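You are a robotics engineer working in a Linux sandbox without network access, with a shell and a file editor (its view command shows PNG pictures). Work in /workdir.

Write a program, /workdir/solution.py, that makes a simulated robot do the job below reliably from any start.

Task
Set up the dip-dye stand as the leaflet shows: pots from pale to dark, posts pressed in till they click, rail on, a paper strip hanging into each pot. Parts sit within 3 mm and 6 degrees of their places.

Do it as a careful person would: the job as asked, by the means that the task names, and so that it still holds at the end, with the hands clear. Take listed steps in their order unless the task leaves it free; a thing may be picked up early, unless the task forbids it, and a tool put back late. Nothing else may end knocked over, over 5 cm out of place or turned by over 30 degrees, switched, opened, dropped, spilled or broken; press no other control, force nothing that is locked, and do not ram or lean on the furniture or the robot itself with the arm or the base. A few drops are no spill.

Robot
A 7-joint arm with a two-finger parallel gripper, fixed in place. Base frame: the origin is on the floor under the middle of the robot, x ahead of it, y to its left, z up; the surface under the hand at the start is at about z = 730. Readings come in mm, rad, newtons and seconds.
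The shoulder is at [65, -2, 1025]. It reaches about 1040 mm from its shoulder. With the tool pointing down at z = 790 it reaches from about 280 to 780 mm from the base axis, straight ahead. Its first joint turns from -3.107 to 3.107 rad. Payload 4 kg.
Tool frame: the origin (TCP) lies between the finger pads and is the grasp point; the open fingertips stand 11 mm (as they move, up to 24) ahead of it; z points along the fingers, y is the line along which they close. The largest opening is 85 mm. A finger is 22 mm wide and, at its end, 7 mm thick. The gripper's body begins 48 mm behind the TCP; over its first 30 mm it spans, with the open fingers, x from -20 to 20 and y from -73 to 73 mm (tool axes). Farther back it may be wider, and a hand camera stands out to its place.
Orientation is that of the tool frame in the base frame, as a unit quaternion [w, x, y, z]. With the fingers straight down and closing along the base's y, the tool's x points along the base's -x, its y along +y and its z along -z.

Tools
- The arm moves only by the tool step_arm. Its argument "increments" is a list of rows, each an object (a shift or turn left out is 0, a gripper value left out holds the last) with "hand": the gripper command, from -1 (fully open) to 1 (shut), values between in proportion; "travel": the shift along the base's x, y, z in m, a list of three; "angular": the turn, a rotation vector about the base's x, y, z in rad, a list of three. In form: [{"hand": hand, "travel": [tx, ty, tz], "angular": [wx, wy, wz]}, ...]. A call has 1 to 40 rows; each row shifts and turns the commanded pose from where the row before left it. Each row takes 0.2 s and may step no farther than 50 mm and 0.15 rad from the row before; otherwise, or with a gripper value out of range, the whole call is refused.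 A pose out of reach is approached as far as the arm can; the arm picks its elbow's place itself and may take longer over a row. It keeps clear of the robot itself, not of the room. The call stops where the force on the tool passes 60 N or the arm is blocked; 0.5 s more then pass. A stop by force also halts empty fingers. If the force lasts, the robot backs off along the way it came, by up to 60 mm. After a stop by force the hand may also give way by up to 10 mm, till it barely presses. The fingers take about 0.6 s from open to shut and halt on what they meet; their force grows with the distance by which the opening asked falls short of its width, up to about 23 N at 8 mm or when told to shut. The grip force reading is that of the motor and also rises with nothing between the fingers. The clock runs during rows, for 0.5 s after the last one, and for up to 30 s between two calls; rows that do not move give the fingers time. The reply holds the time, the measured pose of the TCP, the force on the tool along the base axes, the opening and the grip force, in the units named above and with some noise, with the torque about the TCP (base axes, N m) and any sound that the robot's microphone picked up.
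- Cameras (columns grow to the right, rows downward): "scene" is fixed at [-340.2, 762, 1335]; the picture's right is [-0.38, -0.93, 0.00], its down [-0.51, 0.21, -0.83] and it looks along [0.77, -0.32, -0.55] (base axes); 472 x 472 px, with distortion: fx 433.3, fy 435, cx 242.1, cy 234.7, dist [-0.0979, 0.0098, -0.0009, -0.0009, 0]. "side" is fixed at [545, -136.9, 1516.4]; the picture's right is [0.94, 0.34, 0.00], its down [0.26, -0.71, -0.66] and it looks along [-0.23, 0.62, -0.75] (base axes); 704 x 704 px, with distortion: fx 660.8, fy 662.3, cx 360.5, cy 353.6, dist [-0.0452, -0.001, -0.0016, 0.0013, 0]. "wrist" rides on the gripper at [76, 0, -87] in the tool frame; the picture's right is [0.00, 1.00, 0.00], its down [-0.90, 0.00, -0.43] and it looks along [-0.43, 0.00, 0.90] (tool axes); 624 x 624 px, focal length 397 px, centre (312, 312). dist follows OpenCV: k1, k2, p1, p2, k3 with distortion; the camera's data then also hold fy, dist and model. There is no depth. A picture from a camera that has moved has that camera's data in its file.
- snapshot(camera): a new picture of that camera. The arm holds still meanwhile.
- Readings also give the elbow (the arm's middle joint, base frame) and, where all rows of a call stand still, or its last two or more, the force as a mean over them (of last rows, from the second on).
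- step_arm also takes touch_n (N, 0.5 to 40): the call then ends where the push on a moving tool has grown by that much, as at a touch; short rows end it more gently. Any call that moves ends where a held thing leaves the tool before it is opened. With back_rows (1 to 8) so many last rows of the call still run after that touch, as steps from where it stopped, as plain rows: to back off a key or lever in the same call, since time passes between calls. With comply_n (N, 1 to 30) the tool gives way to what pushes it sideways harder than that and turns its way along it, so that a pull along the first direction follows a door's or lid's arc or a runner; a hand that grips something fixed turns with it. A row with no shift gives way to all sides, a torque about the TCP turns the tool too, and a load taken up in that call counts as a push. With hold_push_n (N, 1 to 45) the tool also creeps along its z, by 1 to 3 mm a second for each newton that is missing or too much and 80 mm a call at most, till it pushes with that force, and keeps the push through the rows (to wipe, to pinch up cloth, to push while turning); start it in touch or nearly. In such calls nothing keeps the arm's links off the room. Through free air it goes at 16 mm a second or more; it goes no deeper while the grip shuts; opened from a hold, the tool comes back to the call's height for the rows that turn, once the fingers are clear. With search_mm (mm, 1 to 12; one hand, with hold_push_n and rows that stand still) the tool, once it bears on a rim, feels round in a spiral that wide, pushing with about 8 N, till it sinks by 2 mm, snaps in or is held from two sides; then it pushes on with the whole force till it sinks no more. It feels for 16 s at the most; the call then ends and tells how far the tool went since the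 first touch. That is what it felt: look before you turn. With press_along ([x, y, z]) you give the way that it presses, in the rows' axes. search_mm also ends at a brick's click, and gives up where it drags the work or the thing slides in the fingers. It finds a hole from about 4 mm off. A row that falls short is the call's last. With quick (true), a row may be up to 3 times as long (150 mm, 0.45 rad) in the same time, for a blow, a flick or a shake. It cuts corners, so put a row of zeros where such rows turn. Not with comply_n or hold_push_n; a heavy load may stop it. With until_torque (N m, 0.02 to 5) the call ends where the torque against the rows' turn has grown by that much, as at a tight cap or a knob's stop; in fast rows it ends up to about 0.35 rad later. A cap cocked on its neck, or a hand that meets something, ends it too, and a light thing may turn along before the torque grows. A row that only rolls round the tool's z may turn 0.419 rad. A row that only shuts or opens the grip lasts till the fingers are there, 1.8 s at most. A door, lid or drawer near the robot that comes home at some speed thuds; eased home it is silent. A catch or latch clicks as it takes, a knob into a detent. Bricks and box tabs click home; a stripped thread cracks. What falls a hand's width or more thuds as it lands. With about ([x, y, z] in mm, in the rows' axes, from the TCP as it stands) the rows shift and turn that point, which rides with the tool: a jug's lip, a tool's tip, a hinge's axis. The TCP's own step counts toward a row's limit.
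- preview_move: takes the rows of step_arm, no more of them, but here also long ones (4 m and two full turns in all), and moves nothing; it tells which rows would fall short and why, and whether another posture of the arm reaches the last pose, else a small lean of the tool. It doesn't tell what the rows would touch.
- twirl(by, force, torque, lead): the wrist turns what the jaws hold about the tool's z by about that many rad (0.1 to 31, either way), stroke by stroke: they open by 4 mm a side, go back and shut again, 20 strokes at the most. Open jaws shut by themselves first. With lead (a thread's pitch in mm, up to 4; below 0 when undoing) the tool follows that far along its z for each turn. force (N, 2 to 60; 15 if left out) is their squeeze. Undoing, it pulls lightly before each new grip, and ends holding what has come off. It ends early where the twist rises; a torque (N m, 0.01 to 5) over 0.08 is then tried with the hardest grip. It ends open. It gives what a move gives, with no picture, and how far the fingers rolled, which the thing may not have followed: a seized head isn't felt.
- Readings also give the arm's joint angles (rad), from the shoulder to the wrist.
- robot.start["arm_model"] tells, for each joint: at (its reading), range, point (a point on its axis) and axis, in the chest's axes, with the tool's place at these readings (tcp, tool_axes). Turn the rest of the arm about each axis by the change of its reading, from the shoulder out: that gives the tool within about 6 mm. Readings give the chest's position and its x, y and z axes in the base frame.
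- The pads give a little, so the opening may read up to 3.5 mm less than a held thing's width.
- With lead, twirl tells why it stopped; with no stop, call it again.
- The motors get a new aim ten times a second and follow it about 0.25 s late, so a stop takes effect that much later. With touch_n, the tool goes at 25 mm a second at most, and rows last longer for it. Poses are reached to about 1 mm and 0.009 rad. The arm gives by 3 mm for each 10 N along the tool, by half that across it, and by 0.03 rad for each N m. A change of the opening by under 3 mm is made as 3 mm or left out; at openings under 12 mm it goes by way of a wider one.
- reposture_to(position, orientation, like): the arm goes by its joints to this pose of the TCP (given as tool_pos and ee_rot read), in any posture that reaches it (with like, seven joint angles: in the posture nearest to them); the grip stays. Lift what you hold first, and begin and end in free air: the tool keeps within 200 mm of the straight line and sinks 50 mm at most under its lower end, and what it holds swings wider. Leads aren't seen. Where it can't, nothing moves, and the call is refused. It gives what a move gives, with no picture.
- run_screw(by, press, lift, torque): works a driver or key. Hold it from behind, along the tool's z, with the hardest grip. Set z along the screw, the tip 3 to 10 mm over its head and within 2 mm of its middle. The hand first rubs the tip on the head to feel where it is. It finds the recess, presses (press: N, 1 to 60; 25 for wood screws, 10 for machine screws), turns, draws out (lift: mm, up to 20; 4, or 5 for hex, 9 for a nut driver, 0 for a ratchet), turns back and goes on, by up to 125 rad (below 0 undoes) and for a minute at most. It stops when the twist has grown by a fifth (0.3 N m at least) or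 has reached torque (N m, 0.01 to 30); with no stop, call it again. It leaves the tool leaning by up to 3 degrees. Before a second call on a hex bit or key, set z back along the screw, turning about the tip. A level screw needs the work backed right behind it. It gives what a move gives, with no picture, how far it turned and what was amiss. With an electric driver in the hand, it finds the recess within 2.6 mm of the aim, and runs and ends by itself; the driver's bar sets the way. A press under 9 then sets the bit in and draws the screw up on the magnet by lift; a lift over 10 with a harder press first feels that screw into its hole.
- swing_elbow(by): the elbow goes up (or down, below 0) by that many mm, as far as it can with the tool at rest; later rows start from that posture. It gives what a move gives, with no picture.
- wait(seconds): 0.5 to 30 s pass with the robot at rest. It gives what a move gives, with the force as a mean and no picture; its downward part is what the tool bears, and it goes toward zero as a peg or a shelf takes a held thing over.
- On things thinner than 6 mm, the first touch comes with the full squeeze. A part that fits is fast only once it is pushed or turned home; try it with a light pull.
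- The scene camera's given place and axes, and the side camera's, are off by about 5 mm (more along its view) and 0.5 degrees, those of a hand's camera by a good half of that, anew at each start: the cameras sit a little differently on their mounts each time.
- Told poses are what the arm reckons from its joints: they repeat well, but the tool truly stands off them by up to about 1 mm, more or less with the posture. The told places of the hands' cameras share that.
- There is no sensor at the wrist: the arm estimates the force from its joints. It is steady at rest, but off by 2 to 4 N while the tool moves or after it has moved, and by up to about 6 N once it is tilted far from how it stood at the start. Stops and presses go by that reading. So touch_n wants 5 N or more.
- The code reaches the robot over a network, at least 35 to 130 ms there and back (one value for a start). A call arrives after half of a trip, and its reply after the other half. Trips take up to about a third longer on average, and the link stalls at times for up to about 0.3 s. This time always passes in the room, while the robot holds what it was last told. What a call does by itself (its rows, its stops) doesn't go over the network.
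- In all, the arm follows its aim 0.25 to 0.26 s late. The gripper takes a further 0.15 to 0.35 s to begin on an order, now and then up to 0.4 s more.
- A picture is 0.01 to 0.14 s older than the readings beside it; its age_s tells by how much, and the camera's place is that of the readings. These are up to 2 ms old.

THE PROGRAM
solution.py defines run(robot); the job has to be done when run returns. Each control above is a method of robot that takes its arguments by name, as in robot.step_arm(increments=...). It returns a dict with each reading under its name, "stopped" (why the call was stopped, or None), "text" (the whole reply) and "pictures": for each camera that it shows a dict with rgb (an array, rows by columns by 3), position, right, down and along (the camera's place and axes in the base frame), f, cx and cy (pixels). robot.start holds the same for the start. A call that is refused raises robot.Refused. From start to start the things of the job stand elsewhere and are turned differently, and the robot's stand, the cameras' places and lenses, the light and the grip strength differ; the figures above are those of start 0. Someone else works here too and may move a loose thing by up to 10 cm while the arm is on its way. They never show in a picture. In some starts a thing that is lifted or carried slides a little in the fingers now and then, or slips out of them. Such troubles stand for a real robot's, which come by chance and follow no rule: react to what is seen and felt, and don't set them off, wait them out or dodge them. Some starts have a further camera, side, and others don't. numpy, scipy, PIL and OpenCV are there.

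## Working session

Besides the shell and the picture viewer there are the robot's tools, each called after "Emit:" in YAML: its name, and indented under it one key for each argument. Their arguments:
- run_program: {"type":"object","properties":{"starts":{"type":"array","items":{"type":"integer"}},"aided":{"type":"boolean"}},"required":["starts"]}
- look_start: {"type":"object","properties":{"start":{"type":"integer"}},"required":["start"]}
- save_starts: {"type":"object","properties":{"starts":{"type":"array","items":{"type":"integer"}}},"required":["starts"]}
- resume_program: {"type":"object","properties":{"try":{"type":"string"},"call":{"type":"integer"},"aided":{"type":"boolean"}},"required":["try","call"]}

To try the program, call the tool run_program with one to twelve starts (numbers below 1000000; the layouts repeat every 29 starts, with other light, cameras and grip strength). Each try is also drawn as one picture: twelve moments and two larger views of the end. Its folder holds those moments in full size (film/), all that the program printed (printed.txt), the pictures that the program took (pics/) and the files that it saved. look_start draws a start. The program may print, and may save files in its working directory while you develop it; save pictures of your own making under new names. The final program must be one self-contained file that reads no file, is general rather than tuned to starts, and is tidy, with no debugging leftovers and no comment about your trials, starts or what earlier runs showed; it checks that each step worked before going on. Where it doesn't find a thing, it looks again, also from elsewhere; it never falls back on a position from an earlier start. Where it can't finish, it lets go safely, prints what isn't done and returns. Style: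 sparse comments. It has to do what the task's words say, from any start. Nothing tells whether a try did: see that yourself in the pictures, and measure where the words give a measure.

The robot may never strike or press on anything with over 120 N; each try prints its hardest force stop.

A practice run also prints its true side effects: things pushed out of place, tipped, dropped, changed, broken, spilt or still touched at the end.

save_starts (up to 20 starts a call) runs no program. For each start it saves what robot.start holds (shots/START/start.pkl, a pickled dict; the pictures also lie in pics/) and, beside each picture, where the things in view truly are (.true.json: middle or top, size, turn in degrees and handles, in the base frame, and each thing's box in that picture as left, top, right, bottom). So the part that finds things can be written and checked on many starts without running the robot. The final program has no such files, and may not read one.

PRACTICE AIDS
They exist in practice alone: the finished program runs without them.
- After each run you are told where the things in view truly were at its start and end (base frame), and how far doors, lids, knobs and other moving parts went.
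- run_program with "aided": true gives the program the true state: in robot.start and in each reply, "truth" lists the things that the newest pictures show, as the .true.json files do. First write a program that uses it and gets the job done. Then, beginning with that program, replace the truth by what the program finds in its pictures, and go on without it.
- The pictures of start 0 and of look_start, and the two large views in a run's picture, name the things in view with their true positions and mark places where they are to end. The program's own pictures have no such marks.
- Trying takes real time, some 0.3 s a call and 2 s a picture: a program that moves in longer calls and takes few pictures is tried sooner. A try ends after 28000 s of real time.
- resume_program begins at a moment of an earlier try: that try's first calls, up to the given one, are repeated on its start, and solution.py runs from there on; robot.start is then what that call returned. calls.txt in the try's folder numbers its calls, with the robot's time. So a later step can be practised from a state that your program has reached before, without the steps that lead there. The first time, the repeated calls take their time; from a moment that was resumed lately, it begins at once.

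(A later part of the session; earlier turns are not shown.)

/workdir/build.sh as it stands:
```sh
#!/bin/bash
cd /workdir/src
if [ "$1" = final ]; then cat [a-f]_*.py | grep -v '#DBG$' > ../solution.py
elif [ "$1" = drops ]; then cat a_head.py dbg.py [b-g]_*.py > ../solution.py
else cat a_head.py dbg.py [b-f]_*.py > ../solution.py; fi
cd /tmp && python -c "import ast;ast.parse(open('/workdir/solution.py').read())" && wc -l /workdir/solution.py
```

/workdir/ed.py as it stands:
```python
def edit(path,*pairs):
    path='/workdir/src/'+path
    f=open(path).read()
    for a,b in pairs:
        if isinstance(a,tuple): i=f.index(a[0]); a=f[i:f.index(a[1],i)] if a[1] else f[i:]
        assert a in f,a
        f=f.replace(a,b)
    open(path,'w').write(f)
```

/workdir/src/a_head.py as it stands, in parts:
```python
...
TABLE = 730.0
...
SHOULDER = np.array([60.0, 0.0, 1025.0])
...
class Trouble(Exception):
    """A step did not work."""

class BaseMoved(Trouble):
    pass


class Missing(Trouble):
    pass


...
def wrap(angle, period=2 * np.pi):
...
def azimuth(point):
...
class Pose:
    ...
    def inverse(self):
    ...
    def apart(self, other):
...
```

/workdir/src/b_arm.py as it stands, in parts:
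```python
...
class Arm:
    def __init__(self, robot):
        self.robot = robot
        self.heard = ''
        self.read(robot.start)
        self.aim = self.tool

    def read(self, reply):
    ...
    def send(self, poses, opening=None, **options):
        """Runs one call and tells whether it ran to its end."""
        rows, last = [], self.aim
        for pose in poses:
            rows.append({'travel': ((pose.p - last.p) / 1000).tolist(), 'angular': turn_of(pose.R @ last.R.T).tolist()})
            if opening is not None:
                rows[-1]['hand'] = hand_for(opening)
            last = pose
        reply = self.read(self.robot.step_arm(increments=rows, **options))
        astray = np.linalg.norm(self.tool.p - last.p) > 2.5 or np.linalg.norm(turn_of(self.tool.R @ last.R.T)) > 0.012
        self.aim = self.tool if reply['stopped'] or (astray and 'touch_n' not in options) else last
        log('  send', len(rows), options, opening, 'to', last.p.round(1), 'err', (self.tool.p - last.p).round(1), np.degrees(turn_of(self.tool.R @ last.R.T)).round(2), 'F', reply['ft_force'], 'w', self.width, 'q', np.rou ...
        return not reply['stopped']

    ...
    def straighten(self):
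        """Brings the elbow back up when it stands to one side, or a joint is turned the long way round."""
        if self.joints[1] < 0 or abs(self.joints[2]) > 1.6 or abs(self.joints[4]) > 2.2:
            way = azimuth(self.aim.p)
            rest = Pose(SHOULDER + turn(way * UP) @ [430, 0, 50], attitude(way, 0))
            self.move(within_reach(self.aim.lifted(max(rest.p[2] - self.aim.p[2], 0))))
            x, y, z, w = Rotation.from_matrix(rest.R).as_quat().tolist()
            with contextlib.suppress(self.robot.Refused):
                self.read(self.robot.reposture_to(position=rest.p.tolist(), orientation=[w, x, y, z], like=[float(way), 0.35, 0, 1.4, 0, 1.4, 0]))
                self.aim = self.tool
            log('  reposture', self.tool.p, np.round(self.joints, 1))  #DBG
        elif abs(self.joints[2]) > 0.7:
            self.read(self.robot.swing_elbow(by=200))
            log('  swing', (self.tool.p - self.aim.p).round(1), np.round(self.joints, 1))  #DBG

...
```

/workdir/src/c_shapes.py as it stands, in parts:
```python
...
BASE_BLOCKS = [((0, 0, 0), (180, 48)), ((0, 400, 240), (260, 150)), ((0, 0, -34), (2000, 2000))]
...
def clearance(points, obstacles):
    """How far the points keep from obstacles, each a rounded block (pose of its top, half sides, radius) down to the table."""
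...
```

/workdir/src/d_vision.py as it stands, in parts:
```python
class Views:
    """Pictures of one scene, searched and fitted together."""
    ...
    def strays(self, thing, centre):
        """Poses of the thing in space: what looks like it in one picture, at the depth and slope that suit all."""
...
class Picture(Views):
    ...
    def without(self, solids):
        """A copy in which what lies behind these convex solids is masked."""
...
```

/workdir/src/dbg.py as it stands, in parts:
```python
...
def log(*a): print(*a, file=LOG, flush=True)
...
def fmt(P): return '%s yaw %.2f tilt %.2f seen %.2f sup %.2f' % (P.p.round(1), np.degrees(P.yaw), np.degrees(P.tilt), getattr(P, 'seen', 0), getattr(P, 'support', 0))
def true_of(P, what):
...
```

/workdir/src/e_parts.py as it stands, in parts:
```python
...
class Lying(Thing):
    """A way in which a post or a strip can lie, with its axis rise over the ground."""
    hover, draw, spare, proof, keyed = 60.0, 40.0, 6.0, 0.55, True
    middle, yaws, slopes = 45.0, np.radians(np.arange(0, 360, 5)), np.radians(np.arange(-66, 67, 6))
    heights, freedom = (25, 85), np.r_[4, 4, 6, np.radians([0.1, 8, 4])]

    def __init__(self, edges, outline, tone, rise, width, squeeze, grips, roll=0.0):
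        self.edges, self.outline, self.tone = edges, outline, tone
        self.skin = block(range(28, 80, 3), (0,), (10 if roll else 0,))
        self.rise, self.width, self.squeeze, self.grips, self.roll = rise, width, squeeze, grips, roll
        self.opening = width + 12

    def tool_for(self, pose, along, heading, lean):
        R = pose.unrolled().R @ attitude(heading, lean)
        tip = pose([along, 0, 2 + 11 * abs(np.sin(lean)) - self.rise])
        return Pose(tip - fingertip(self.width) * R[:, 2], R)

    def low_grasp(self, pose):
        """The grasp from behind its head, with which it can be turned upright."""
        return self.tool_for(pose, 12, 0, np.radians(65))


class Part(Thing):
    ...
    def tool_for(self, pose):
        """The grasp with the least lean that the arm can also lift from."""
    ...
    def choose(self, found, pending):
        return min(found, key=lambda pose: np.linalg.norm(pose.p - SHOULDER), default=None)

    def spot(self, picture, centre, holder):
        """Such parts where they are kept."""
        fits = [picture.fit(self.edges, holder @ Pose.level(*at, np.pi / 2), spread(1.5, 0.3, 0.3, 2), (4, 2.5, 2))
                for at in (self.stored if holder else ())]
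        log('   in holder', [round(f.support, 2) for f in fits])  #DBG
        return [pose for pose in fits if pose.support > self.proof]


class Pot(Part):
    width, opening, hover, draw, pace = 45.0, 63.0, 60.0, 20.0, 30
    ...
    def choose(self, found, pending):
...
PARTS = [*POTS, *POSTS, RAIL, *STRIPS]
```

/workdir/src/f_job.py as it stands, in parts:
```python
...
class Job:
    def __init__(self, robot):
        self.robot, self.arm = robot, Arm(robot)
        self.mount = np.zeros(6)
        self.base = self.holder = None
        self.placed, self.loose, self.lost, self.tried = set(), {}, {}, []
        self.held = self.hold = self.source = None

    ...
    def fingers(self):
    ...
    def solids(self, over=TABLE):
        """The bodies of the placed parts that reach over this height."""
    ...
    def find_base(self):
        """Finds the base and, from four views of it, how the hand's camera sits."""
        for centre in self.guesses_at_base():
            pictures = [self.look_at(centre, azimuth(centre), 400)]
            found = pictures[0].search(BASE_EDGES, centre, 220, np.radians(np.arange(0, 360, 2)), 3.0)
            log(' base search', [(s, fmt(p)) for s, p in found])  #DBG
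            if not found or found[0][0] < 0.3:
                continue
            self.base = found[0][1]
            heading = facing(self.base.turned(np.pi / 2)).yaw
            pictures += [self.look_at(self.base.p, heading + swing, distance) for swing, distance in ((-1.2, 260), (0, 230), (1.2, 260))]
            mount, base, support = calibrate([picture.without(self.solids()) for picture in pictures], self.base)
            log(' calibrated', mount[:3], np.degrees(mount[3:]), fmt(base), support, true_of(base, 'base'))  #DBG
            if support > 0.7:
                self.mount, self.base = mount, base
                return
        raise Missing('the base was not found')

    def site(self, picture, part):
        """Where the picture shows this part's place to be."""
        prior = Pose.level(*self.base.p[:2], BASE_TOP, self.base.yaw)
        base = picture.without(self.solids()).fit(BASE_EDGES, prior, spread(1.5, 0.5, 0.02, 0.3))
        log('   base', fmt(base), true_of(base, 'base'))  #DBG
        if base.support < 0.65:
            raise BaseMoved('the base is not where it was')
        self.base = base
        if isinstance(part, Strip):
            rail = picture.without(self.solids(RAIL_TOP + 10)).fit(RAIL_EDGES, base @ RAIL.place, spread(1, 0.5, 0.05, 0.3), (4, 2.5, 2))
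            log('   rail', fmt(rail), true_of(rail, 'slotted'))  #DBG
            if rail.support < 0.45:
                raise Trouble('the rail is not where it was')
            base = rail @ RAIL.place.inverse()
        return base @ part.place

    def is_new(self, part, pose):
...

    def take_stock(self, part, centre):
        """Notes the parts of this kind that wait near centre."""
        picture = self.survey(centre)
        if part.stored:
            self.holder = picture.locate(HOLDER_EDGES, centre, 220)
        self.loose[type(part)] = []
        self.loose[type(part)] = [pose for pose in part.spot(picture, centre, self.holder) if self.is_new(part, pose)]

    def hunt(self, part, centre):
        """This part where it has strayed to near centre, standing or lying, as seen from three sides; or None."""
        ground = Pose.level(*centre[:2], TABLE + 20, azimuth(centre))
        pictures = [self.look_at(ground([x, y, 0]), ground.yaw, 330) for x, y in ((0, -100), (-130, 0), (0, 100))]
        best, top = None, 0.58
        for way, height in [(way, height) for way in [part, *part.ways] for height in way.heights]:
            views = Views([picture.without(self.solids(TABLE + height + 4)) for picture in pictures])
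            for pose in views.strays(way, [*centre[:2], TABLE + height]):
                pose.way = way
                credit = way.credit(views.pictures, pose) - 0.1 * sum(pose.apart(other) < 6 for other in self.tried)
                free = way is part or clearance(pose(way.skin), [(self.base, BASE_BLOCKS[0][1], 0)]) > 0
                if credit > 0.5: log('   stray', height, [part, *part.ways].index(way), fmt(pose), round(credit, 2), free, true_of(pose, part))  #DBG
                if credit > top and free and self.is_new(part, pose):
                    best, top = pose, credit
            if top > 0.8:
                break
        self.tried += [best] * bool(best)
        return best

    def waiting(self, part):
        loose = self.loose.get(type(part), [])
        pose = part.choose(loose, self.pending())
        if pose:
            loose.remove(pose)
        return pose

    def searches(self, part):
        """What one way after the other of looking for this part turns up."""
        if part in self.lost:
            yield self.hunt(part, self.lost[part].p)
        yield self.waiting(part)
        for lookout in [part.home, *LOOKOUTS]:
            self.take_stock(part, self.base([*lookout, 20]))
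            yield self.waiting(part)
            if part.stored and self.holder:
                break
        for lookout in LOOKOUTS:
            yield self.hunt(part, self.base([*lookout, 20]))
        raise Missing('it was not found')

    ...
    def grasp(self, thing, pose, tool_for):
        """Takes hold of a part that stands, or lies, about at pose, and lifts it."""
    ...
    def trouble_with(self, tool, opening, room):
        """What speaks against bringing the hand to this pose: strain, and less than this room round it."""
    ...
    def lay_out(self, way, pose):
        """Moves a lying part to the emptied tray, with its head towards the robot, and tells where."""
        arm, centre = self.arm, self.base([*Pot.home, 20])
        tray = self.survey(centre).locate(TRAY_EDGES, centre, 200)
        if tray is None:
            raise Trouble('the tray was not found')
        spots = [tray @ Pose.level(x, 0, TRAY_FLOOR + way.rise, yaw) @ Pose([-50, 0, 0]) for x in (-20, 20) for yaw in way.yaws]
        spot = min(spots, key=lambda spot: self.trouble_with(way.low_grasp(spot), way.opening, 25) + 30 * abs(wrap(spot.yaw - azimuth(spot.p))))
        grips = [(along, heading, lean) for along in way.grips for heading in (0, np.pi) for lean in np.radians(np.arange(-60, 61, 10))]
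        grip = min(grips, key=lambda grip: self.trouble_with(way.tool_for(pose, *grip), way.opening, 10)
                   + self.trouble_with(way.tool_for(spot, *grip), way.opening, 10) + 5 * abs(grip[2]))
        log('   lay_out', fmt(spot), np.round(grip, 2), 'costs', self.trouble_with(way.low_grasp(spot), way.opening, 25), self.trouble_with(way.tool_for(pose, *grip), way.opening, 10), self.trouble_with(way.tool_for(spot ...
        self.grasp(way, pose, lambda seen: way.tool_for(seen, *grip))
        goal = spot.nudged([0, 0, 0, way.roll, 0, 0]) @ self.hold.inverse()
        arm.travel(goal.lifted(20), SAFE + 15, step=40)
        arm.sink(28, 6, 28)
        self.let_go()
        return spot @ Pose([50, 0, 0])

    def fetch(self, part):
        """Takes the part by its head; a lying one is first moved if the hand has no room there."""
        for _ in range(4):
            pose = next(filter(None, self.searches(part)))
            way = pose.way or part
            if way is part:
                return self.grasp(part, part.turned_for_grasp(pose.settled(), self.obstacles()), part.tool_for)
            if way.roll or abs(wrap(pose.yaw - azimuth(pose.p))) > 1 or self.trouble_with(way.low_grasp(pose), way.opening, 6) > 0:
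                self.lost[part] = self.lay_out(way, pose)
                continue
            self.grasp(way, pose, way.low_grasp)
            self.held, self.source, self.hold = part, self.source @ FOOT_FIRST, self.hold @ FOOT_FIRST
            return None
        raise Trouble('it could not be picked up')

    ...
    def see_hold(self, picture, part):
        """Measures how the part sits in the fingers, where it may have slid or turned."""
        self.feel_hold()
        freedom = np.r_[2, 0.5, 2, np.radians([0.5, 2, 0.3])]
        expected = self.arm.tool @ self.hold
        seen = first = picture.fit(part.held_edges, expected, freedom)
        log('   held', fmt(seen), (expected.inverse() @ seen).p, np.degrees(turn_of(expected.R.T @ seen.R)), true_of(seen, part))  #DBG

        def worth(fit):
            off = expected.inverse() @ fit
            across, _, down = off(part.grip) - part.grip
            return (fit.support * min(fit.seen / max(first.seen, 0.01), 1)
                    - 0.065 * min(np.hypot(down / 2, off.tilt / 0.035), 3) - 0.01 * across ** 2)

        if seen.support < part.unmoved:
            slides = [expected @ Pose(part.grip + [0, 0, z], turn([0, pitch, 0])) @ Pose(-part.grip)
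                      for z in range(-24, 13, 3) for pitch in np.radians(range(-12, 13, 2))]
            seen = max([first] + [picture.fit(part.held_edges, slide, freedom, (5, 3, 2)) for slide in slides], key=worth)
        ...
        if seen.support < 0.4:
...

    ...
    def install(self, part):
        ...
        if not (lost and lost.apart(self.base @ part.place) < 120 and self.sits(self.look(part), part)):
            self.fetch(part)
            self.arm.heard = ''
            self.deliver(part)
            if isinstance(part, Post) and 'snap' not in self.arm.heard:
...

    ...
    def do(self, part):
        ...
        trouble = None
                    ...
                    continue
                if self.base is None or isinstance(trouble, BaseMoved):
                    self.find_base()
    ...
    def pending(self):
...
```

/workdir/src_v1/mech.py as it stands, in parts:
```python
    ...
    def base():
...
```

```bash
cd /workdir && python - <<'E'
from ed import edit
edit('a_head.py',("class BaseMoved(Trouble):\n    pass\n\n\n",""),
("class Missing(Trouble):\n    pass\n",'class Missing(Trouble):\n    """A thing is nowhere to be seen."""\n'))
edit('b_arm.py',
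("        self.heard = ''\n","        self.heard, self.blocked = '', False\n"),
("        astray = np.linalg","        self.blocked |= 'blocked' in str(reply['stopped'])\n        astray = np.linalg"),
('''"""Brings the elbow back up when it stands to one side, or a joint is turned the long way round."""
        if self.joints[1] < 0''','''"""Returns to an easy posture when the arm was blocked, is wound up or has its elbow to one side."""
        if self.blocked or self.joints[1] < 0'''),
("                self.aim = self.tool\n            log('  reposture'","                self.aim, self.blocked = self.tool, False\n            log('  reposture'"))
edit('e_parts.py',
("heights, freedom = (25, 85),","heights, freedom = (25, 80, 135),"),
("        return min(found, key=lambda pose: np.linalg.norm(pose.p - SHOULDER), default=None)","        return found[0] if found else None"),
("pose.support > self.proof]\n\n\nclass Pot","pose.support > 0.55]\n\n\nclass Pot"))
edit('f_job.py',
("        self.mount = np.zeros(6)\n","        self.mount, self.calibrated = np.zeros(6), False\n"),
("self.mount, self.base = mount, base\n","self.mount, self.base, self.calibrated = mount, base, True\n"),
("            raise BaseMoved(","            self.calibrated = False\n            raise Trouble("),
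("if self.base is None or isinstance(trouble, BaseMoved):","if not self.calibrated:"),
("range(-24, 13, 3)","range(-30, 13, 3)"),
("    def take_stock(",'''    def failures(self, part, pose):
        """How often such a part could not be picked up there."""
        return sum(kind is type(part) and pose.apart(other) < 6 for kind, other in self.tried)

    def take_stock('''),
(("        best, top = None, 0.58","    def searches"),'''        best, top = None, 0
        for way, height in [(way, height) for way in [*part.ways, part] for height in way.heights]:
            views = Views([picture.without(self.solids(TABLE + height + 4)) for picture in pictures])
            for pose in views.strays(way, [*centre[:2], TABLE + height]):
                pose.way = way
                credit = way.credit(views.pictures, pose) - 0.1 * self.failures(part, pose)
                rank = credit + 0.2 * (way is not part)
                free = way is part or clearance(pose(way.skin), [(self.base, BASE_BLOCKS[0][1], 0)]) > 0
                if credit > 0.5: log('   stray', height, [part, *part.ways].index(way), fmt(pose), round(credit, 2), free, true_of(pose, part))  #DBG
                if credit > 0.58 and rank > top and free and self.is_new(part, pose):
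                    best, top = pose, rank
            if top > 1:
                break
        return best

    def waiting(self, part):
        loose = self.loose.get(type(part), [])
        loose.sort(key=lambda pose: (self.failures(part, pose), np.linalg.norm(pose.p - SHOULDER)))
        pose = part.choose([pose for pose in loose if self.failures(part, pose) < 2], self.pending())
        if pose:
            loose.remove(pose)
        return pose

'''),
("        self.grasp(way, pose, lambda seen","        if self.trouble_with(way.tool_for(pose, *grip), way.opening, 0) > 12:\n            raise Trouble('the hand cannot get at it')\n        self.grasp(way, pose, lambda seen"),
("            way = pose.way or part\n","            way = pose.way or part\n            self.tried.append((type(part), pose))\n"),
("            if way.roll or abs(wrap(pose.yaw - azimuth(pose.p))) > 1 or self.trouble_with(way.low_grasp(pose), way.opening, 6) > 0:",
"            awkward = way.roll or pose.R[2, 0] > 0.05 or abs(wrap(pose.yaw - azimuth(pose.p))) > 1\n            if awkward or self.trouble_with(way.low_grasp(pose), way.opening, 6) > 0:"),
("            self.fetch(part)\n","            self.fetch(part)\n            self.tried.pop()\n"))
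E
cat > src/g_dbg.py <<'E'


RNG = np.random.default_rng()
DROPS = {int(RNG.integers(5, 7)), int(RNG.integers(8, 13))}
_deliver = Job.deliver
def deliver(self, part):
    k = PARTS.index(part)
    if k in DROPS:
        DROPS.discard(k)
        arm = self.arm
        def cut(poses, opening=None, **o):
            del arm.send
            n = int(RNG.uniform() ** 1.5 * (len(poses) - 1))
            if n: arm.send(poses[:n])
            arm.send(poses[n:n + 3], part.opening + 5)
            arm.fingers(part.opening + 5)
            log('DROPPED', part.name, n, len(poses), self.base.inverse()(arm.tool.p).round())
            arm.width = 0
            raise Trouble('dropped')
        arm.send = cut
    return _deliver(self, part)
Job.deliver = deliver
E
./build.sh drops; grep -n "stopped" runs/023_start106/calls.txt | head -3; head -8 runs/023_start106/calls.txt | cut -c1-200
```

```text
1315 /workdir/solution.py
1 0.1 s snapshot
2 6.2 s step_arm
3 6.3 s snapshot
4 10.0 s step_arm
5 10.8 s step_arm
6 14.0 s step_arm
7 14.1 s snapshot
8 16.6 s step_arm
```

Emit:
run_program:
  starts: [63,64,65,66,67,68,69,70,71,72,73,74]
  aided: true

```text
start 63: the program ran to its end; ended at 455 s after 199 calls; force stops 0; side effects: dip post0 on the floor; picture: runs/024_start63/film.png
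truly, at the start (base frame, mm): dip stand base middle [310.0, 512.0, 743.0], turned -37.0 degrees; cream dye pot middle [157.0, 777.0, 762.0], turned -52.0 degrees; yellow dye pot middle [-9.0, 761.0, 762.0], turned -52.0 degrees; orange dye pot middle [47.0, 690.0, 762.0], turned -52.0 degrees; red dye pot middle [101.0, 847.0, 762.0], turned -52.0 degrees; brown dye pot middle [74.0, 769.0, 762.0], turned -52.0 degrees; slotted rail middle [383.0, 609.0, 736.0], turned -39.0 degrees; paper strip middle [503.0, 241.0, 796.0], turned -45.0 degrees; paper strip middle [532.0, 271.0, 796.0], turned -45.0 degrees; paper strip middle [562.0, 301.0, 796.0], turned -45.0 degrees; paper strip middle [592.0, 330.0, 796.0], turned -45.0 degrees; paper strip middle [622.0, 360.0, 796.0], turned -45.0 degrees; rail post middle [472.0, 342.0, 799.0], turned -45.0 degrees; rail post middle [521.0, 391.0, 799.0], turned -45.0 degrees; dye tray middle [74.0, 769.0, 736.0], turned -52.0 degrees
truly, at the end (base frame, mm): dip stand base middle [310.0, 512.0, 743.0], turned -37.0 degrees; cream dye pot middle [221.0, 579.0, 774.0], turned 9.0 degrees; yellow dye pot middle [266.0, 546.0, 774.0], turned -4.0 degrees; orange dye pot middle [310.0, 512.0, 774.0], turned 1.0 degrees; red dye pot middle [355.0, 478.0, 774.0], turned 4.0 degrees; brown dye pot middle [400.0, 445.0, 774.0], turned 3.0 degrees; slotted rail middle [383.0, 609.0, 736.0], turned -39.0 degrees; paper strip middle [503.0, 241.0, 796.0], turned -45.0 degrees; paper strip middle [533.0, 270.0, 796.0], turned -45.0 degrees; paper strip middle [563.0, 300.0, 796.0], turned -45.0 degrees; paper strip middle [592.0, 330.0, 796.0], turned -45.0 degrees; paper strip middle [622.0, 360.0, 796.0], turned -45.0 degrees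; rail post middle [-41.0, 319.0, 9.0], turned -174.0 degrees; rail post middle [180.0, 609.0, 802.0], turned -31.0 degrees; strip holder middle [531.0, 332.0, 780.0], turned -45.0 degrees
TROUBLE the post at the pale end dropped
Stopped: it was not found
Not done: the post at the dark end, the rail, strip 1, strip 2, strip 3, strip 4, strip 5

start 64: the program ran to its end; ended at 507 s after 297 calls; force stops 0; side effects: none; picture: runs/024_start64/film.png
truly, at the start (base frame, mm): dip stand base middle [334.0, 405.0, 743.0], turned -29.0 degrees; cream dye pot middle [196.0, 673.0, 762.0], turned -48.0 degrees; yellow dye pot middle [32.0, 647.0, 762.0], turned -48.0 degrees; orange dye pot middle [92.0, 580.0, 762.0], turned -48.0 degrees; red dye pot middle [136.0, 740.0, 762.0], turned -48.0 degrees; brown dye pot middle [114.0, 660.0, 762.0], turned -48.0 degrees; slotted rail middle [432.0, 502.0, 736.0], turned -43.0 degrees; paper strip middle [535.0, 130.0, 796.0], turned -50.0 degrees; paper strip middle [567.0, 157.0, 796.0], turned -50.0 degrees; paper strip middle [599.0, 185.0, 796.0], turned -50.0 degrees; paper strip middle [631.0, 212.0, 796.0], turned -50.0 degrees; paper strip middle [663.0, 239.0, 796.0], turned -50.0 degrees; rail post middle [512.0, 233.0, 799.0], turned -50.0 degrees; rail post middle [565.0, 278.0, 799.0], turned -50.0 degrees; strip holder middle [570.0, 219.0, 780.0], turned -50.0 degrees
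truly, at the end (base frame, mm): dip stand base middle [334.0, 405.0, 743.0], turned -29.0 degrees; cream dye pot middle [236.0, 459.0, 774.0], turned 5.0 degrees; yellow dye pot middle [286.0, 432.0, 774.0], turned -13.0 degrees; orange dye pot middle [334.0, 405.0, 774.0], turned 16.0 degrees; red dye pot middle [384.0, 378.0, 774.0], turned 19.0 degrees; brown dye pot middle [433.0, 351.0, 774.0], turned 18.0 degrees; slotted rail middle [335.0, 405.0, 847.0], turned -29.0 degrees; paper strip middle [237.0, 459.0, 819.0], turned -28.0 degrees; paper strip middle [286.0, 432.0, 819.0], turned -29.0 degrees; paper strip middle [335.0, 406.0, 819.0], turned -29.0 degrees; paper strip middle [383.0, 379.0, 819.0], turned -29.0 degrees; paper strip middle [433.0, 352.0, 819.0], turned -28.0 degrees; rail post middle [192.0, 483.0, 802.0], turned -16.0 degrees; rail post middle [476.0, 327.0, 802.0], turned 4.0 degrees; dip stand leaflet middle [540.0, 651.0, 863.0], turned -47.0 degrees; strip holder middle [568.0, 220.0, 780.0], turned -50.0 degrees
TROUBLE the yellow pot it is not where it was
TROUBLE the post at the dark end dropped
TROUBLE strip 3 dropped
The stand is set up.

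start 65: the program ran to its end; ended at 1392 s after 472 calls; force stops 0; side effects: none; picture: runs/024_start65/film.png
truly, at the start (base frame, mm): dip stand base middle [424.0, 404.0, 743.0], turned -41.0 degrees; cream dye pot middle [305.0, 639.0, 762.0], turned -46.0 degrees; yellow dye pot middle [142.0, 605.0, 762.0], turned -46.0 degrees; orange dye pot middle [205.0, 541.0, 762.0], turned -46.0 degrees; red dye pot middle [242.0, 703.0, 762.0], turned -46.0 degrees; brown dye pot middle [223.0, 622.0, 762.0], turned -46.0 degrees; slotted rail middle [536.0, 469.0, 736.0], turned -49.0 degrees; paper strip middle [642.0, 99.0, 796.0], turned -47.0 degrees; paper strip middle [672.0, 127.0, 796.0], turned -47.0 degrees; paper strip middle [703.0, 156.0, 796.0], turned -47.0 degrees; paper strip middle [734.0, 184.0, 796.0], turned -47.0 degrees; paper strip middle [765.0, 213.0, 796.0], turned -47.0 degrees; rail post middle [614.0, 200.0, 799.0], turned -47.0 degrees; rail post middle [665.0, 248.0, 799.0], turned -47.0 degrees; dye tray middle [223.0, 622.0, 736.0], turned -46.0 degrees
truly, at the end (base frame, mm): dip stand base middle [425.0, 404.0, 743.0], turned -41.0 degrees; cream dye pot middle [341.0, 477.0, 774.0], turned 24.0 degrees; yellow dye pot middle [383.0, 440.0, 774.0], turned 10.0 degrees; orange dye pot middle [425.0, 403.0, 774.0], turned 18.0 degrees; red dye pot middle [467.0, 367.0, 774.0], turned 18.0 degrees; brown dye pot middle [509.0, 329.0, 774.0], turned 18.0 degrees; slotted rail middle [425.0, 404.0, 847.0], turned -42.0 degrees; paper strip middle [218.0, 641.0, 746.0], turned 65.0 degrees; paper strip middle [341.0, 479.0, 819.0], turned -42.0 degrees; paper strip middle [383.0, 441.0, 819.0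], turned -42.0 degrees; paper strip middle [424.0, 404.0, 819.0], turned -41.0 degrees; paper strip middle [466.0, 367.0, 819.0], turned -41.0 degrees; rail post middle [303.0, 511.0, 802.0], turned -10.0 degrees; rail post middle [546.0, 296.0, 802.0], turned -21.0 degrees; strip holder middle [673.0, 188.0, 780.0], turned -47.0 degrees
TROUBLE the post at the pale end dropped
TROUBLE strip 1 dropped
TROUBLE strip 5 it could not be picked up
Stopped: it was not found
Not done: strip 5

start 66: the program ran to its end; ended at 469 s after 200 calls; force stops 0; side effects: dip post1 on the floor; picture: runs/024_start66/film.png
truly, at the start (base frame, mm): dip stand base middle [336.0, 429.0, 743.0], turned -52.0 degrees; cream dye pot middle [227.0, 699.0, 762.0], turned -50.0 degrees; yellow dye pot middle [62.0, 678.0, 762.0], turned -50.0 degrees; orange dye pot middle [120.0, 609.0, 762.0], turned -50.0 degrees; red dye pot middle [169.0, 768.0, 762.0], turned -50.0 degrees; brown dye pot middle [144.0, 688.0, 762.0], turned -50.0 degrees; slotted rail middle [412.0, 518.0, 736.0], turned -46.0 degrees; paper strip middle [525.0, 131.0, 796.0], turned -54.0 degrees; paper strip middle [559.0, 156.0, 796.0], turned -54.0 degrees; paper strip middle [593.0, 181.0, 796.0], turned -54.0 degrees; paper strip middle [627.0, 206.0, 796.0], turned -54.0 degrees; paper strip middle [661.0, 231.0, 796.0], turned -54.0 degrees; rail post middle [510.0, 235.0, 799.0], turned -54.0 degrees; rail post middle [566.0, 277.0, 799.0], turned -54.0 degrees; dye tray middle [144.0, 688.0, 736.0], turned -50.0 degrees; dip stand leaflet middle [530.0, 663.0, 863.0], turned -47.0 degrees
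truly, at the end (base frame, mm): dip stand base middle [336.0, 429.0, 743.0], turned -52.0 degrees; cream dye pot middle [268.0, 518.0, 774.0], turned 12.0 degrees; yellow dye pot middle [302.0, 473.0, 774.0], turned -11.0 degrees; orange dye pot middle [336.0, 430.0, 774.0], turned -7.0 degrees; red dye pot middle [371.0, 386.0, 774.0], turned -4.0 degrees; brown dye pot middle [404.0, 341.0, 774.0], turned -6.0 degrees; slotted rail middle [412.0, 518.0, 736.0], turned -46.0 degrees; paper strip middle [525.0, 131.0, 796.0], turned -54.0 degrees; paper strip middle [559.0, 156.0, 796.0], turned -54.0 degrees; paper strip middle [593.0, 181.0, 796.0], turned -54.0 degrees; paper strip middle [627.0, 206.0, 796.0], turned -54.0 degrees; paper strip middle [661.0, 231.0, 796.0], turned -54.0 degrees; rail post middle [237.0, 557.0, 802.0], turned -43.0 degrees; rail post middle [286.0, 68.0, 9.0], turned -58.0 degrees; strip holder middle [566.0, 217.0, 780.0], turned -54.0 degrees
TROUBLE the brown pot it is not where it was
TROUBLE the post at the dark end dropped
Stopped: it was not found
Not done: the post at the dark end, the rail, strip 1, strip 2, strip 3, strip 4, strip 5

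start 67: the program ran to its end; ended at 870 s after 470 calls; force stops 0; side effects: none; picture: runs/024_start67/film.png
truly, at the start (base frame, mm): dip stand base middle [365.0, 419.0, 743.0], turned -40.0 degrees; cream dye pot middle [231.0, 646.0, 762.0], turned -44.0 degrees; yellow dye pot middle [69.0, 609.0, 762.0], turned -44.0 degrees; orange dye pot middle [133.0, 546.0, 762.0], turned -44.0 degrees; red dye pot middle [167.0, 709.0, 762.0], turned -44.0 degrees; brown dye pot middle [150.0, 628.0, 762.0], turned -44.0 degrees; slotted rail middle [461.0, 474.0, 736.0], turned -44.0 degrees; paper strip middle [572.0, 98.0, 796.0], turned -48.0 degrees; paper strip middle [603.0, 126.0, 796.0], turned -48.0 degrees; paper strip middle [635.0, 154.0, 796.0], turned -48.0 degrees; paper strip middle [666.0, 182.0, 796.0], turned -48.0 degrees; paper strip middle [698.0, 209.0, 796.0], turned -48.0 degrees; rail post middle [547.0, 200.0, 799.0], turned -48.0 degrees; rail post middle [599.0, 246.0, 799.0], turned -48.0 degrees; strip holder middle [605.0, 187.0, 780.0], turned -48.0 degrees
truly, at the end (base frame, mm): dip stand base middle [365.0, 419.0, 743.0], turned -40.0 degrees; cream dye pot middle [280.0, 492.0, 774.0], turned 26.0 degrees; yellow dye pot middle [323.0, 456.0, 774.0], turned 6.0 degrees; orange dye pot middle [366.0, 419.0, 774.0], turned 13.0 degrees; red dye pot middle [408.0, 384.0, 774.0], turned 14.0 degrees; brown dye pot middle [451.0, 347.0, 774.0], turned 13.0 degrees; slotted rail middle [365.0, 420.0, 847.0], turned -40.0 degrees; paper strip middle [281.0, 493.0, 819.0], turned -40.0 degrees; paper strip middle [323.0, 457.0, 819.0], turned -40.0 degrees; paper strip middle [365.0, 418.0, 819.0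], turned -40.0 degrees; paper strip middle [408.0, 384.0, 819.0], turned -40.0 degrees; paper strip middle [450.0, 348.0, 819.0], turned -40.0 degrees; rail post middle [242.0, 524.0, 802.0], turned -29.0 degrees; rail post middle [489.0, 315.0, 802.0], turned -43.0 degrees; dip stand leaflet middle [569.0, 635.0, 863.0], turned -57.0 degrees; dye tray middle [150.0, 629.0, 736.0], turned -45.0 degrees
TROUBLE the post at the dark end dropped
TROUBLE strip 3 dropped
TROUBLE strip 3 it would not go into its place
TROUBLE strip 3 it would not go into its place
The stand is set up.

start 68: the program ran to its end; ended at 778 s after 322 calls; force stops 0; side effects: none; picture: runs/024_start68/film.png
truly, at the start (base frame, mm): dip stand base middle [215.0, 462.0, 743.0], turned -34.0 degrees; cream dye pot middle [91.0, 718.0, 762.0], turned -47.0 degrees; yellow dye pot middle [-72.0, 688.0, 762.0], turned -47.0 degrees; orange dye pot middle [-11.0, 622.0, 762.0], turned -47.0 degrees; red dye pot middle [30.0, 784.0, 762.0], turned -47.0 degrees; brown dye pot middle [9.0, 703.0, 762.0], turned -47.0 degrees; slotted rail middle [294.0, 552.0, 736.0], turned -43.0 degrees; paper strip middle [411.0, 179.0, 796.0], turned -60.0 degrees; paper strip middle [448.0, 200.0, 796.0], turned -60.0 degrees; paper strip middle [484.0, 221.0, 796.0], turned -60.0 degrees; paper strip middle [520.0, 242.0, 796.0], turned -60.0 degrees; paper strip middle [557.0, 263.0, 796.0], turned -60.0 degrees; rail post middle [407.0, 284.0, 799.0], turned -60.0 degrees; rail post middle [468.0, 319.0, 799.0], turned -60.0 degrees; strip holder middle [462.0, 260.0, 780.0], turned -60.0 degrees; dip stand leaflet middle [447.0, 704.0, 863.0], turned -42.0 degrees
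truly, at the end (base frame, mm): dip stand base middle [215.0, 462.0, 743.0], turned -34.0 degrees; cream dye pot middle [121.0, 525.0, 774.0], turned 12.0 degrees; yellow dye pot middle [168.0, 493.0, 774.0], turned -1.0 degrees; orange dye pot middle [215.0, 463.0, 774.0], turned 3.0 degrees; red dye pot middle [262.0, 432.0, 774.0], turned 7.0 degrees; brown dye pot middle [307.0, 399.0, 774.0], turned 5.0 degrees; slotted rail middle [214.0, 463.0, 847.0], turned -34.0 degrees; paper strip middle [122.0, 525.0, 819.0], turned -34.0 degrees; paper strip middle [168.0, 495.0, 819.0], turned -34.0 degrees; paper strip middle [214.0, 463.0, 819.0], turned -34.0 degrees; paper strip middle [261.0, 432.0, 819.0], turned -34.0 degrees; paper strip middle [413.0, 336.0, 757.0], turned -140.0 degrees; rail post middle [80.0, 553.0, 802.0], turned -43.0 degrees; rail post middle [349.0, 372.0, 802.0], turned -56.0 degrees; strip holder middle [461.0, 262.0, 780.0], turned -60.0 degrees
TROUBLE the post at the dark end dropped
TROUBLE strip 5 dropped
Stopped: it was not found
Not done: strip 5

start 69: the program ran to its end; ended at 459 s after 196 calls; force stops 0; side effects: dip post0 on the floor; picture: runs/024_start69/film.png
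truly, at the start (base frame, mm): dip stand base middle [389.0, 425.0, 743.0], turned -31.0 degrees; cream dye pot middle [261.0, 694.0, 762.0], turned -44.0 degrees; yellow dye pot middle [99.0, 655.0, 762.0], turned -44.0 degrees; orange dye pot middle [164.0, 593.0, 762.0], turned -44.0 degrees; red dye pot middle [196.0, 756.0, 762.0], turned -44.0 degrees; brown dye pot middle [180.0, 674.0, 762.0], turned -44.0 degrees; slotted rail middle [489.0, 504.0, 736.0], turned -44.0 degrees; paper strip middle [609.0, 135.0, 796.0], turned -45.0 degrees; paper strip middle [639.0, 165.0, 796.0], turned -45.0 degrees; paper strip middle [668.0, 194.0, 796.0], turned -45.0 degrees; paper strip middle [698.0, 224.0, 796.0], turned -45.0 degrees; paper strip middle [728.0, 254.0, 796.0], turned -45.0 degrees; rail post middle [578.0, 235.0, 799.0], turned -45.0 degrees; rail post middle [627.0, 285.0, 799.0], turned -45.0 degrees; dye tray middle [180.0, 674.0, 736.0], turned -44.0 degrees
truly, at the end (base frame, mm): dip stand base middle [389.0, 425.0, 743.0], turned -31.0 degrees; cream dye pot middle [293.0, 482.0, 774.0], turned 12.0 degrees; yellow dye pot middle [341.0, 454.0, 774.0], turned 18.0 degrees; orange dye pot middle [388.0, 425.0, 774.0], turned 24.0 degrees; red dye pot middle [437.0, 396.0, 774.0], turned 26.0 degrees; brown dye pot middle [484.0, 367.0, 774.0], turned 25.0 degrees; slotted rail middle [489.0, 504.0, 736.0], turned -44.0 degrees; paper strip middle [609.0, 135.0, 796.0], turned -45.0 degrees; paper strip middle [638.0, 165.0, 796.0], turned -45.0 degrees; paper strip middle [668.0, 194.0, 796.0], turned -45.0 degrees; paper strip middle [698.0, 224.0, 796.0], turned -45.0 degrees; paper strip middle [727.0, 254.0, 796.0], turned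 -45.0 degrees; rail post middle [451.0, -136.0, 9.0], turned -170.0 degrees; rail post middle [250.0, 508.0, 802.0], turned -13.0 degrees; strip holder middle [636.0, 226.0, 780.0], turned -45.0 degrees
TROUBLE the post at the pale end dropped
Stopped: it was not found
Not done: the post at the dark end, the rail, strip 1, strip 2, strip 3, strip 4, strip 5

start 70: the program ran to its end; ended at 725 s after 273 calls; force stops 0; side effects: none; picture: runs/024_start70/film.png
truly, at the start (base frame, mm): dip stand base middle [403.0, 435.0, 743.0], turned -52.0 degrees; cream dye pot middle [285.0, 697.0, 762.0], turned -49.0 degrees; yellow dye pot middle [121.0, 672.0, 762.0], turned -49.0 degrees; orange dye pot middle [180.0, 605.0, 762.0], turned -49.0 degrees; red dye pot middle [226.0, 765.0, 762.0], turned -49.0 degrees; brown dye pot middle [203.0, 685.0, 762.0], turned -49.0 degrees; slotted rail middle [480.0, 512.0, 736.0], turned -44.0 degrees; paper strip middle [594.0, 137.0, 796.0], turned -49.0 degrees; paper strip middle [626.0, 165.0, 796.0], turned -49.0 degrees; paper strip middle [658.0, 192.0, 796.0], turned -49.0 degrees; paper strip middle [690.0, 220.0, 796.0], turned -49.0 degrees; paper strip middle [721.0, 247.0, 796.0], turned -49.0 degrees; rail post middle [571.0, 240.0, 799.0], turned -49.0 degrees; rail post middle [624.0, 286.0, 799.0], turned -49.0 degrees; strip holder middle [628.0, 226.0, 780.0], turned -49.0 degrees; dip stand leaflet middle [623.0, 655.0, 863.0], turned -45.0 degrees
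truly, at the end (base frame, mm): dip stand base middle [403.0, 435.0, 743.0], turned -52.0 degrees; cream dye pot middle [335.0, 524.0, 774.0], turned 17.0 degrees; yellow dye pot middle [370.0, 479.0, 774.0], turned -6.0 degrees; orange dye pot middle [404.0, 434.0, 774.0], turned -1.0 degrees; red dye pot middle [438.0, 390.0, 774.0], turned 1.0 degrees; brown dye pot middle [472.0, 346.0, 774.0], turned 0.0 degrees; slotted rail middle [480.0, 512.0, 736.0], turned -44.0 degrees; paper strip middle [594.0, 137.0, 796.0], turned -49.0 degrees; paper strip middle [626.0, 165.0, 796.0], turned -49.0 degrees; paper strip middle [658.0, 192.0, 796.0], turned -49.0 degrees; paper strip middle [689.0, 219.0, 796.0], turned -49.0 degrees; paper strip middle [721.0, 247.0, 796.0], turned -49.0 degrees; rail post middle [305.0, 563.0, 802.0], turned -37.0 degrees; rail post middle [665.0, 394.0, 739.0], turned -75.0 degrees; strip holder middle [628.0, 226.0, 780.0], turned -49.0 degrees
TROUBLE the post at the dark end dropped
TROUBLE the post at the dark end the hand cannot get at it
TROUBLE the post at the dark end the hand cannot get at it
TROUBLE the post at the dark end the hand cannot get at it
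Stopped: it was not found
Not done: the post at the dark end, the rail, strip 1, strip 2, strip 3, strip 4, strip 5

start 71: the program ran to its end; ended at 1021 s after 388 calls; force stops 0; side effects: none; picture: runs/024_start71/film.png
truly, at the start (base frame, mm): dip stand base middle [316.0, 486.0, 743.0], turned -44.0 degrees; cream dye pot middle [210.0, 748.0, 762.0], turned -51.0 degrees; yellow dye pot middle [44.0, 731.0, 762.0], turned -51.0 degrees; orange dye pot middle [101.0, 661.0, 762.0], turned -51.0 degrees; red dye pot middle [153.0, 818.0, 762.0], turned -51.0 degrees; brown dye pot middle [127.0, 740.0, 762.0], turned -51.0 degrees; slotted rail middle [417.0, 546.0, 736.0], turned -40.0 degrees; paper strip middle [529.0, 204.0, 796.0], turned -50.0 degrees; paper strip middle [561.0, 231.0, 796.0], turned -50.0 degrees; paper strip middle [593.0, 259.0, 796.0], turned -50.0 degrees; paper strip middle [625.0, 286.0, 796.0], turned -50.0 degrees; paper strip middle [657.0, 313.0, 796.0], turned -50.0 degrees; rail post middle [506.0, 307.0, 799.0], turned -50.0 degrees; rail post middle [560.0, 352.0, 799.0], turned -50.0 degrees; strip holder middle [564.0, 293.0, 780.0], turned -50.0 degrees
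truly, at the end (base frame, mm): dip stand base middle [316.0, 486.0, 743.0], turned -44.0 degrees; cream dye pot middle [235.0, 564.0, 774.0], turned 5.0 degrees; yellow dye pot middle [276.0, 525.0, 774.0], turned -7.0 degrees; orange dye pot middle [316.0, 485.0, 774.0], turned -1.0 degrees; red dye pot middle [357.0, 447.0, 774.0], turned 1.0 degrees; brown dye pot middle [397.0, 407.0, 774.0], turned 0.0 degrees; slotted rail middle [316.0, 486.0, 847.0], turned -44.0 degrees; paper strip middle [236.0, 564.0, 819.0], turned -45.0 degrees; paper strip middle [275.0, 524.0, 819.0], turned -44.0 degrees; paper strip middle [316.0, 486.0, 819.0], turned -44.0 degrees; paper strip middle [356.0, 447.0, 819.0], turned -44.0 degrees; paper strip middle [592.0, 281.0, 834.0], turned -52.0 degrees; rail post middle [200.0, 599.0, 802.0], turned -38.0 degrees; rail post middle [432.0, 373.0, 802.0], turned -26.0 degrees; dye tray middle [127.0, 740.0, 736.0], turned -51.0 degrees
TROUBLE the post at the dark end dropped
TROUBLE strip 5 dropped
TROUBLE strip 5 the hand cannot get at it
TROUBLE strip 5 the hand cannot get at it
TROUBLE strip 5 the rail is not where it was
TROUBLE strip 5 the hand cannot get at it
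TROUBLE strip 5 the hand cannot get at it
TROUBLE strip 5 the hand cannot get at it
Stopped: the hand cannot get at it
Not done: strip 5

start 72: the program ran to its end; ended at 496 s after 288 calls; force stops 0; side effects: none; picture: runs/024_start72/film.png
truly, at the start (base frame, mm): dip stand base middle [351.0, 418.0, 743.0], turned -37.0 degrees; cream dye pot middle [203.0, 700.0, 762.0], turned -45.0 degrees; yellow dye pot middle [41.0, 663.0, 762.0], turned -45.0 degrees; orange dye pot middle [105.0, 600.0, 762.0], turned -45.0 degrees; red dye pot middle [139.0, 763.0, 762.0], turned -45.0 degrees; brown dye pot middle [122.0, 681.0, 762.0], turned -45.0 degrees; slotted rail middle [433.0, 495.0, 736.0], turned -47.0 degrees; paper strip middle [531.0, 127.0, 796.0], turned -49.0 degrees; paper strip middle [562.0, 154.0, 796.0], turned -49.0 degrees; paper strip middle [594.0, 182.0, 796.0], turned -49.0 degrees; paper strip middle [626.0, 209.0, 796.0], turned -49.0 degrees; paper strip middle [658.0, 237.0, 796.0], turned -49.0 degrees; rail post middle [507.0, 229.0, 799.0], turned -49.0 degrees; rail post middle [560.0, 275.0, 799.0], turned -49.0 degrees; dye tray middle [122.0, 681.0, 736.0], turned -45.0 degrees
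truly, at the end (base frame, mm): dip stand base middle [351.0, 418.0, 743.0], turned -37.0 degrees; cream dye pot middle [261.0, 485.0, 774.0], turned 30.0 degrees; yellow dye pot middle [306.0, 451.0, 774.0], turned 7.0 degrees; orange dye pot middle [351.0, 418.0, 774.0], turned 12.0 degrees; red dye pot middle [396.0, 383.0, 774.0], turned 14.0 degrees; brown dye pot middle [440.0, 351.0, 774.0], turned 10.0 degrees; slotted rail middle [352.0, 418.0, 847.0], turned -37.0 degrees; paper strip middle [263.0, 485.0, 819.0], turned -38.0 degrees; paper strip middle [307.0, 451.0, 819.0], turned -36.0 degrees; paper strip middle [351.0, 418.0, 819.0], turned -37.0 degrees; paper strip middle [396.0, 384.0, 819.0], turned -37.0 degrees; paper strip middle [441.0, 351.0, 819.0], turned -37.0 degrees; rail post middle [222.0, 515.0, 802.0], turned -38.0 degrees; rail post middle [480.0, 320.0, 802.0], turned -25.0 degrees; dip stand leaflet middle [559.0, 632.0, 863.0], turned -60.0 degrees; strip holder middle [565.0, 215.0, 780.0], turned -49.0 degrees
TROUBLE the post at the pale end dropped
TROUBLE strip 3 dropped
The stand is set up.

start 73: the program ran to its end; ended at 1327 s after 456 calls; force stops 0; side effects: none; picture: runs/024_start73/film.png
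truly, at the start (base frame, mm): dip stand base middle [230.0, 483.0, 743.0], turned -40.0 degrees; cream dye pot middle [96.0, 706.0, 762.0], turned -49.0 degrees; yellow dye pot middle [-69.0, 682.0, 762.0], turned -49.0 degrees; orange dye pot middle [-10.0, 614.0, 762.0], turned -49.0 degrees; red dye pot middle [36.0, 774.0, 762.0], turned -49.0 degrees; brown dye pot middle [13.0, 694.0, 762.0], turned -49.0 degrees; slotted rail middle [327.0, 537.0, 736.0], turned -47.0 degrees; paper strip middle [417.0, 167.0, 796.0], turned -52.0 degrees; paper strip middle [450.0, 193.0, 796.0], turned -52.0 degrees; paper strip middle [483.0, 219.0, 796.0], turned -52.0 degrees; paper strip middle [516.0, 245.0, 796.0], turned -52.0 degrees; paper strip middle [549.0, 271.0, 796.0], turned -52.0 degrees; rail post middle [398.0, 270.0, 799.0], turned -52.0 degrees; rail post middle [453.0, 313.0, 799.0], turned -52.0 degrees; strip holder middle [456.0, 254.0, 780.0], turned -52.0 degrees
truly, at the end (base frame, mm): dip stand base middle [230.0, 483.0, 743.0], turned -40.0 degrees; cream dye pot middle [145.0, 555.0, 774.0], turned 4.0 degrees; yellow dye pot middle [188.0, 519.0, 774.0], turned -10.0 degrees; orange dye pot middle [230.0, 483.0, 774.0], turned -2.0 degrees; red dye pot middle [273.0, 447.0, 774.0], turned -1.0 degrees; brown dye pot middle [315.0, 411.0, 774.0], turned -3.0 degrees; slotted rail middle [230.0, 483.0, 847.0], turned -40.0 degrees; paper strip middle [373.0, 332.0, 734.0], turned -70.0 degrees; paper strip middle [145.0, 555.0, 819.0], turned -40.0 degrees; paper strip middle [188.0, 519.0, 819.0], turned -41.0 degrees; paper strip middle [231.0, 483.0, 819.0], turned -40.0 degrees; paper strip middle [273.0, 447.0, 819.0], turned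 -41.0 degrees; rail post middle [106.0, 587.0, 802.0], turned -41.0 degrees; rail post middle [354.0, 378.0, 802.0], turned -29.0 degrees; strip holder middle [454.0, 256.0, 780.0], turned -52.0 degrees
TROUBLE the post at the dark end dropped
TROUBLE strip 1 dropped
TROUBLE strip 1 something is in the way
TROUBLE strip 1 something is in the way
TROUBLE strip 1 something is in the way
TROUBLE strip 1 something is in the way
TROUBLE strip 5 something is in the way
TROUBLE strip 5 it is not where it was
Stopped: it was not found
Not done: strip 5

start 74: the program ran to its end; ended at 1314 s after 492 calls; force stops 0; side effects: none; picture: runs/024_start74/film.png
truly, at the start (base frame, mm): dip stand base middle [331.0, 407.0, 743.0], turned -33.0 degrees; cream dye pot middle [190.0, 685.0, 762.0], turned -44.0 degrees; yellow dye pot middle [28.0, 648.0, 762.0], turned -44.0 degrees; orange dye pot middle [92.0, 585.0, 762.0], turned -44.0 degrees; red dye pot middle [126.0, 748.0, 762.0], turned -44.0 degrees; brown dye pot middle [109.0, 666.0, 762.0], turned -44.0 degrees; slotted rail middle [434.0, 504.0, 736.0], turned -42.0 degrees; paper strip middle [548.0, 131.0, 796.0], turned -47.0 degrees; paper strip middle [579.0, 159.0, 796.0], turned -47.0 degrees; paper strip middle [610.0, 188.0, 796.0], turned -47.0 degrees; paper strip middle [641.0, 216.0, 796.0], turned -47.0 degrees; paper strip middle [671.0, 245.0, 796.0], turned -47.0 degrees; rail post middle [521.0, 232.0, 799.0], turned -47.0 degrees; rail post middle [572.0, 280.0, 799.0], turned -47.0 degrees; dye tray middle [109.0, 666.0, 736.0], turned -44.0 degrees
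truly, at the end (base frame, mm): dip stand base middle [331.0, 407.0, 743.0], turned -33.0 degrees; cream dye pot middle [237.0, 468.0, 774.0], turned 19.0 degrees; yellow dye pot middle [284.0, 437.0, 774.0], turned -69.0 degrees; orange dye pot middle [331.0, 407.0, 774.0], turned 16.0 degrees; red dye pot middle [379.0, 376.0, 774.0], turned 15.0 degrees; brown dye pot middle [426.0, 346.0, 774.0], turned 17.0 degrees; slotted rail middle [331.0, 407.0, 847.0], turned -33.0 degrees; paper strip middle [237.0, 468.0, 819.0], turned -32.0 degrees; paper strip middle [284.0, 438.0, 819.0], turned -32.0 degrees; paper strip middle [108.0, 689.0, 746.0], turned -99.0 degrees; paper strip middle [330.0, 408.0, 819.0], turned -32.0 degrees; paper strip middle [377.0, 377.0, 819.0], turned -32.0 degrees; rail post middle [195.0, 494.0, 802.0], turned -20.0 degrees; rail post middle [468.0, 319.0, 802.0], turned -34.0 degrees; strip holder middle [579.0, 221.0, 780.0], turned -47.0 degrees; dip stand leaflet middle [543.0, 628.0, 863.0], turned -41.0 degrees
TROUBLE the yellow pot it is not where it was
TROUBLE the post at the dark end dropped
TROUBLE strip 3 dropped
TROUBLE strip 3 it is not where it was
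TROUBLE strip 3 it could not be picked up
Stopped: it was not found
Not done: strip 5
```

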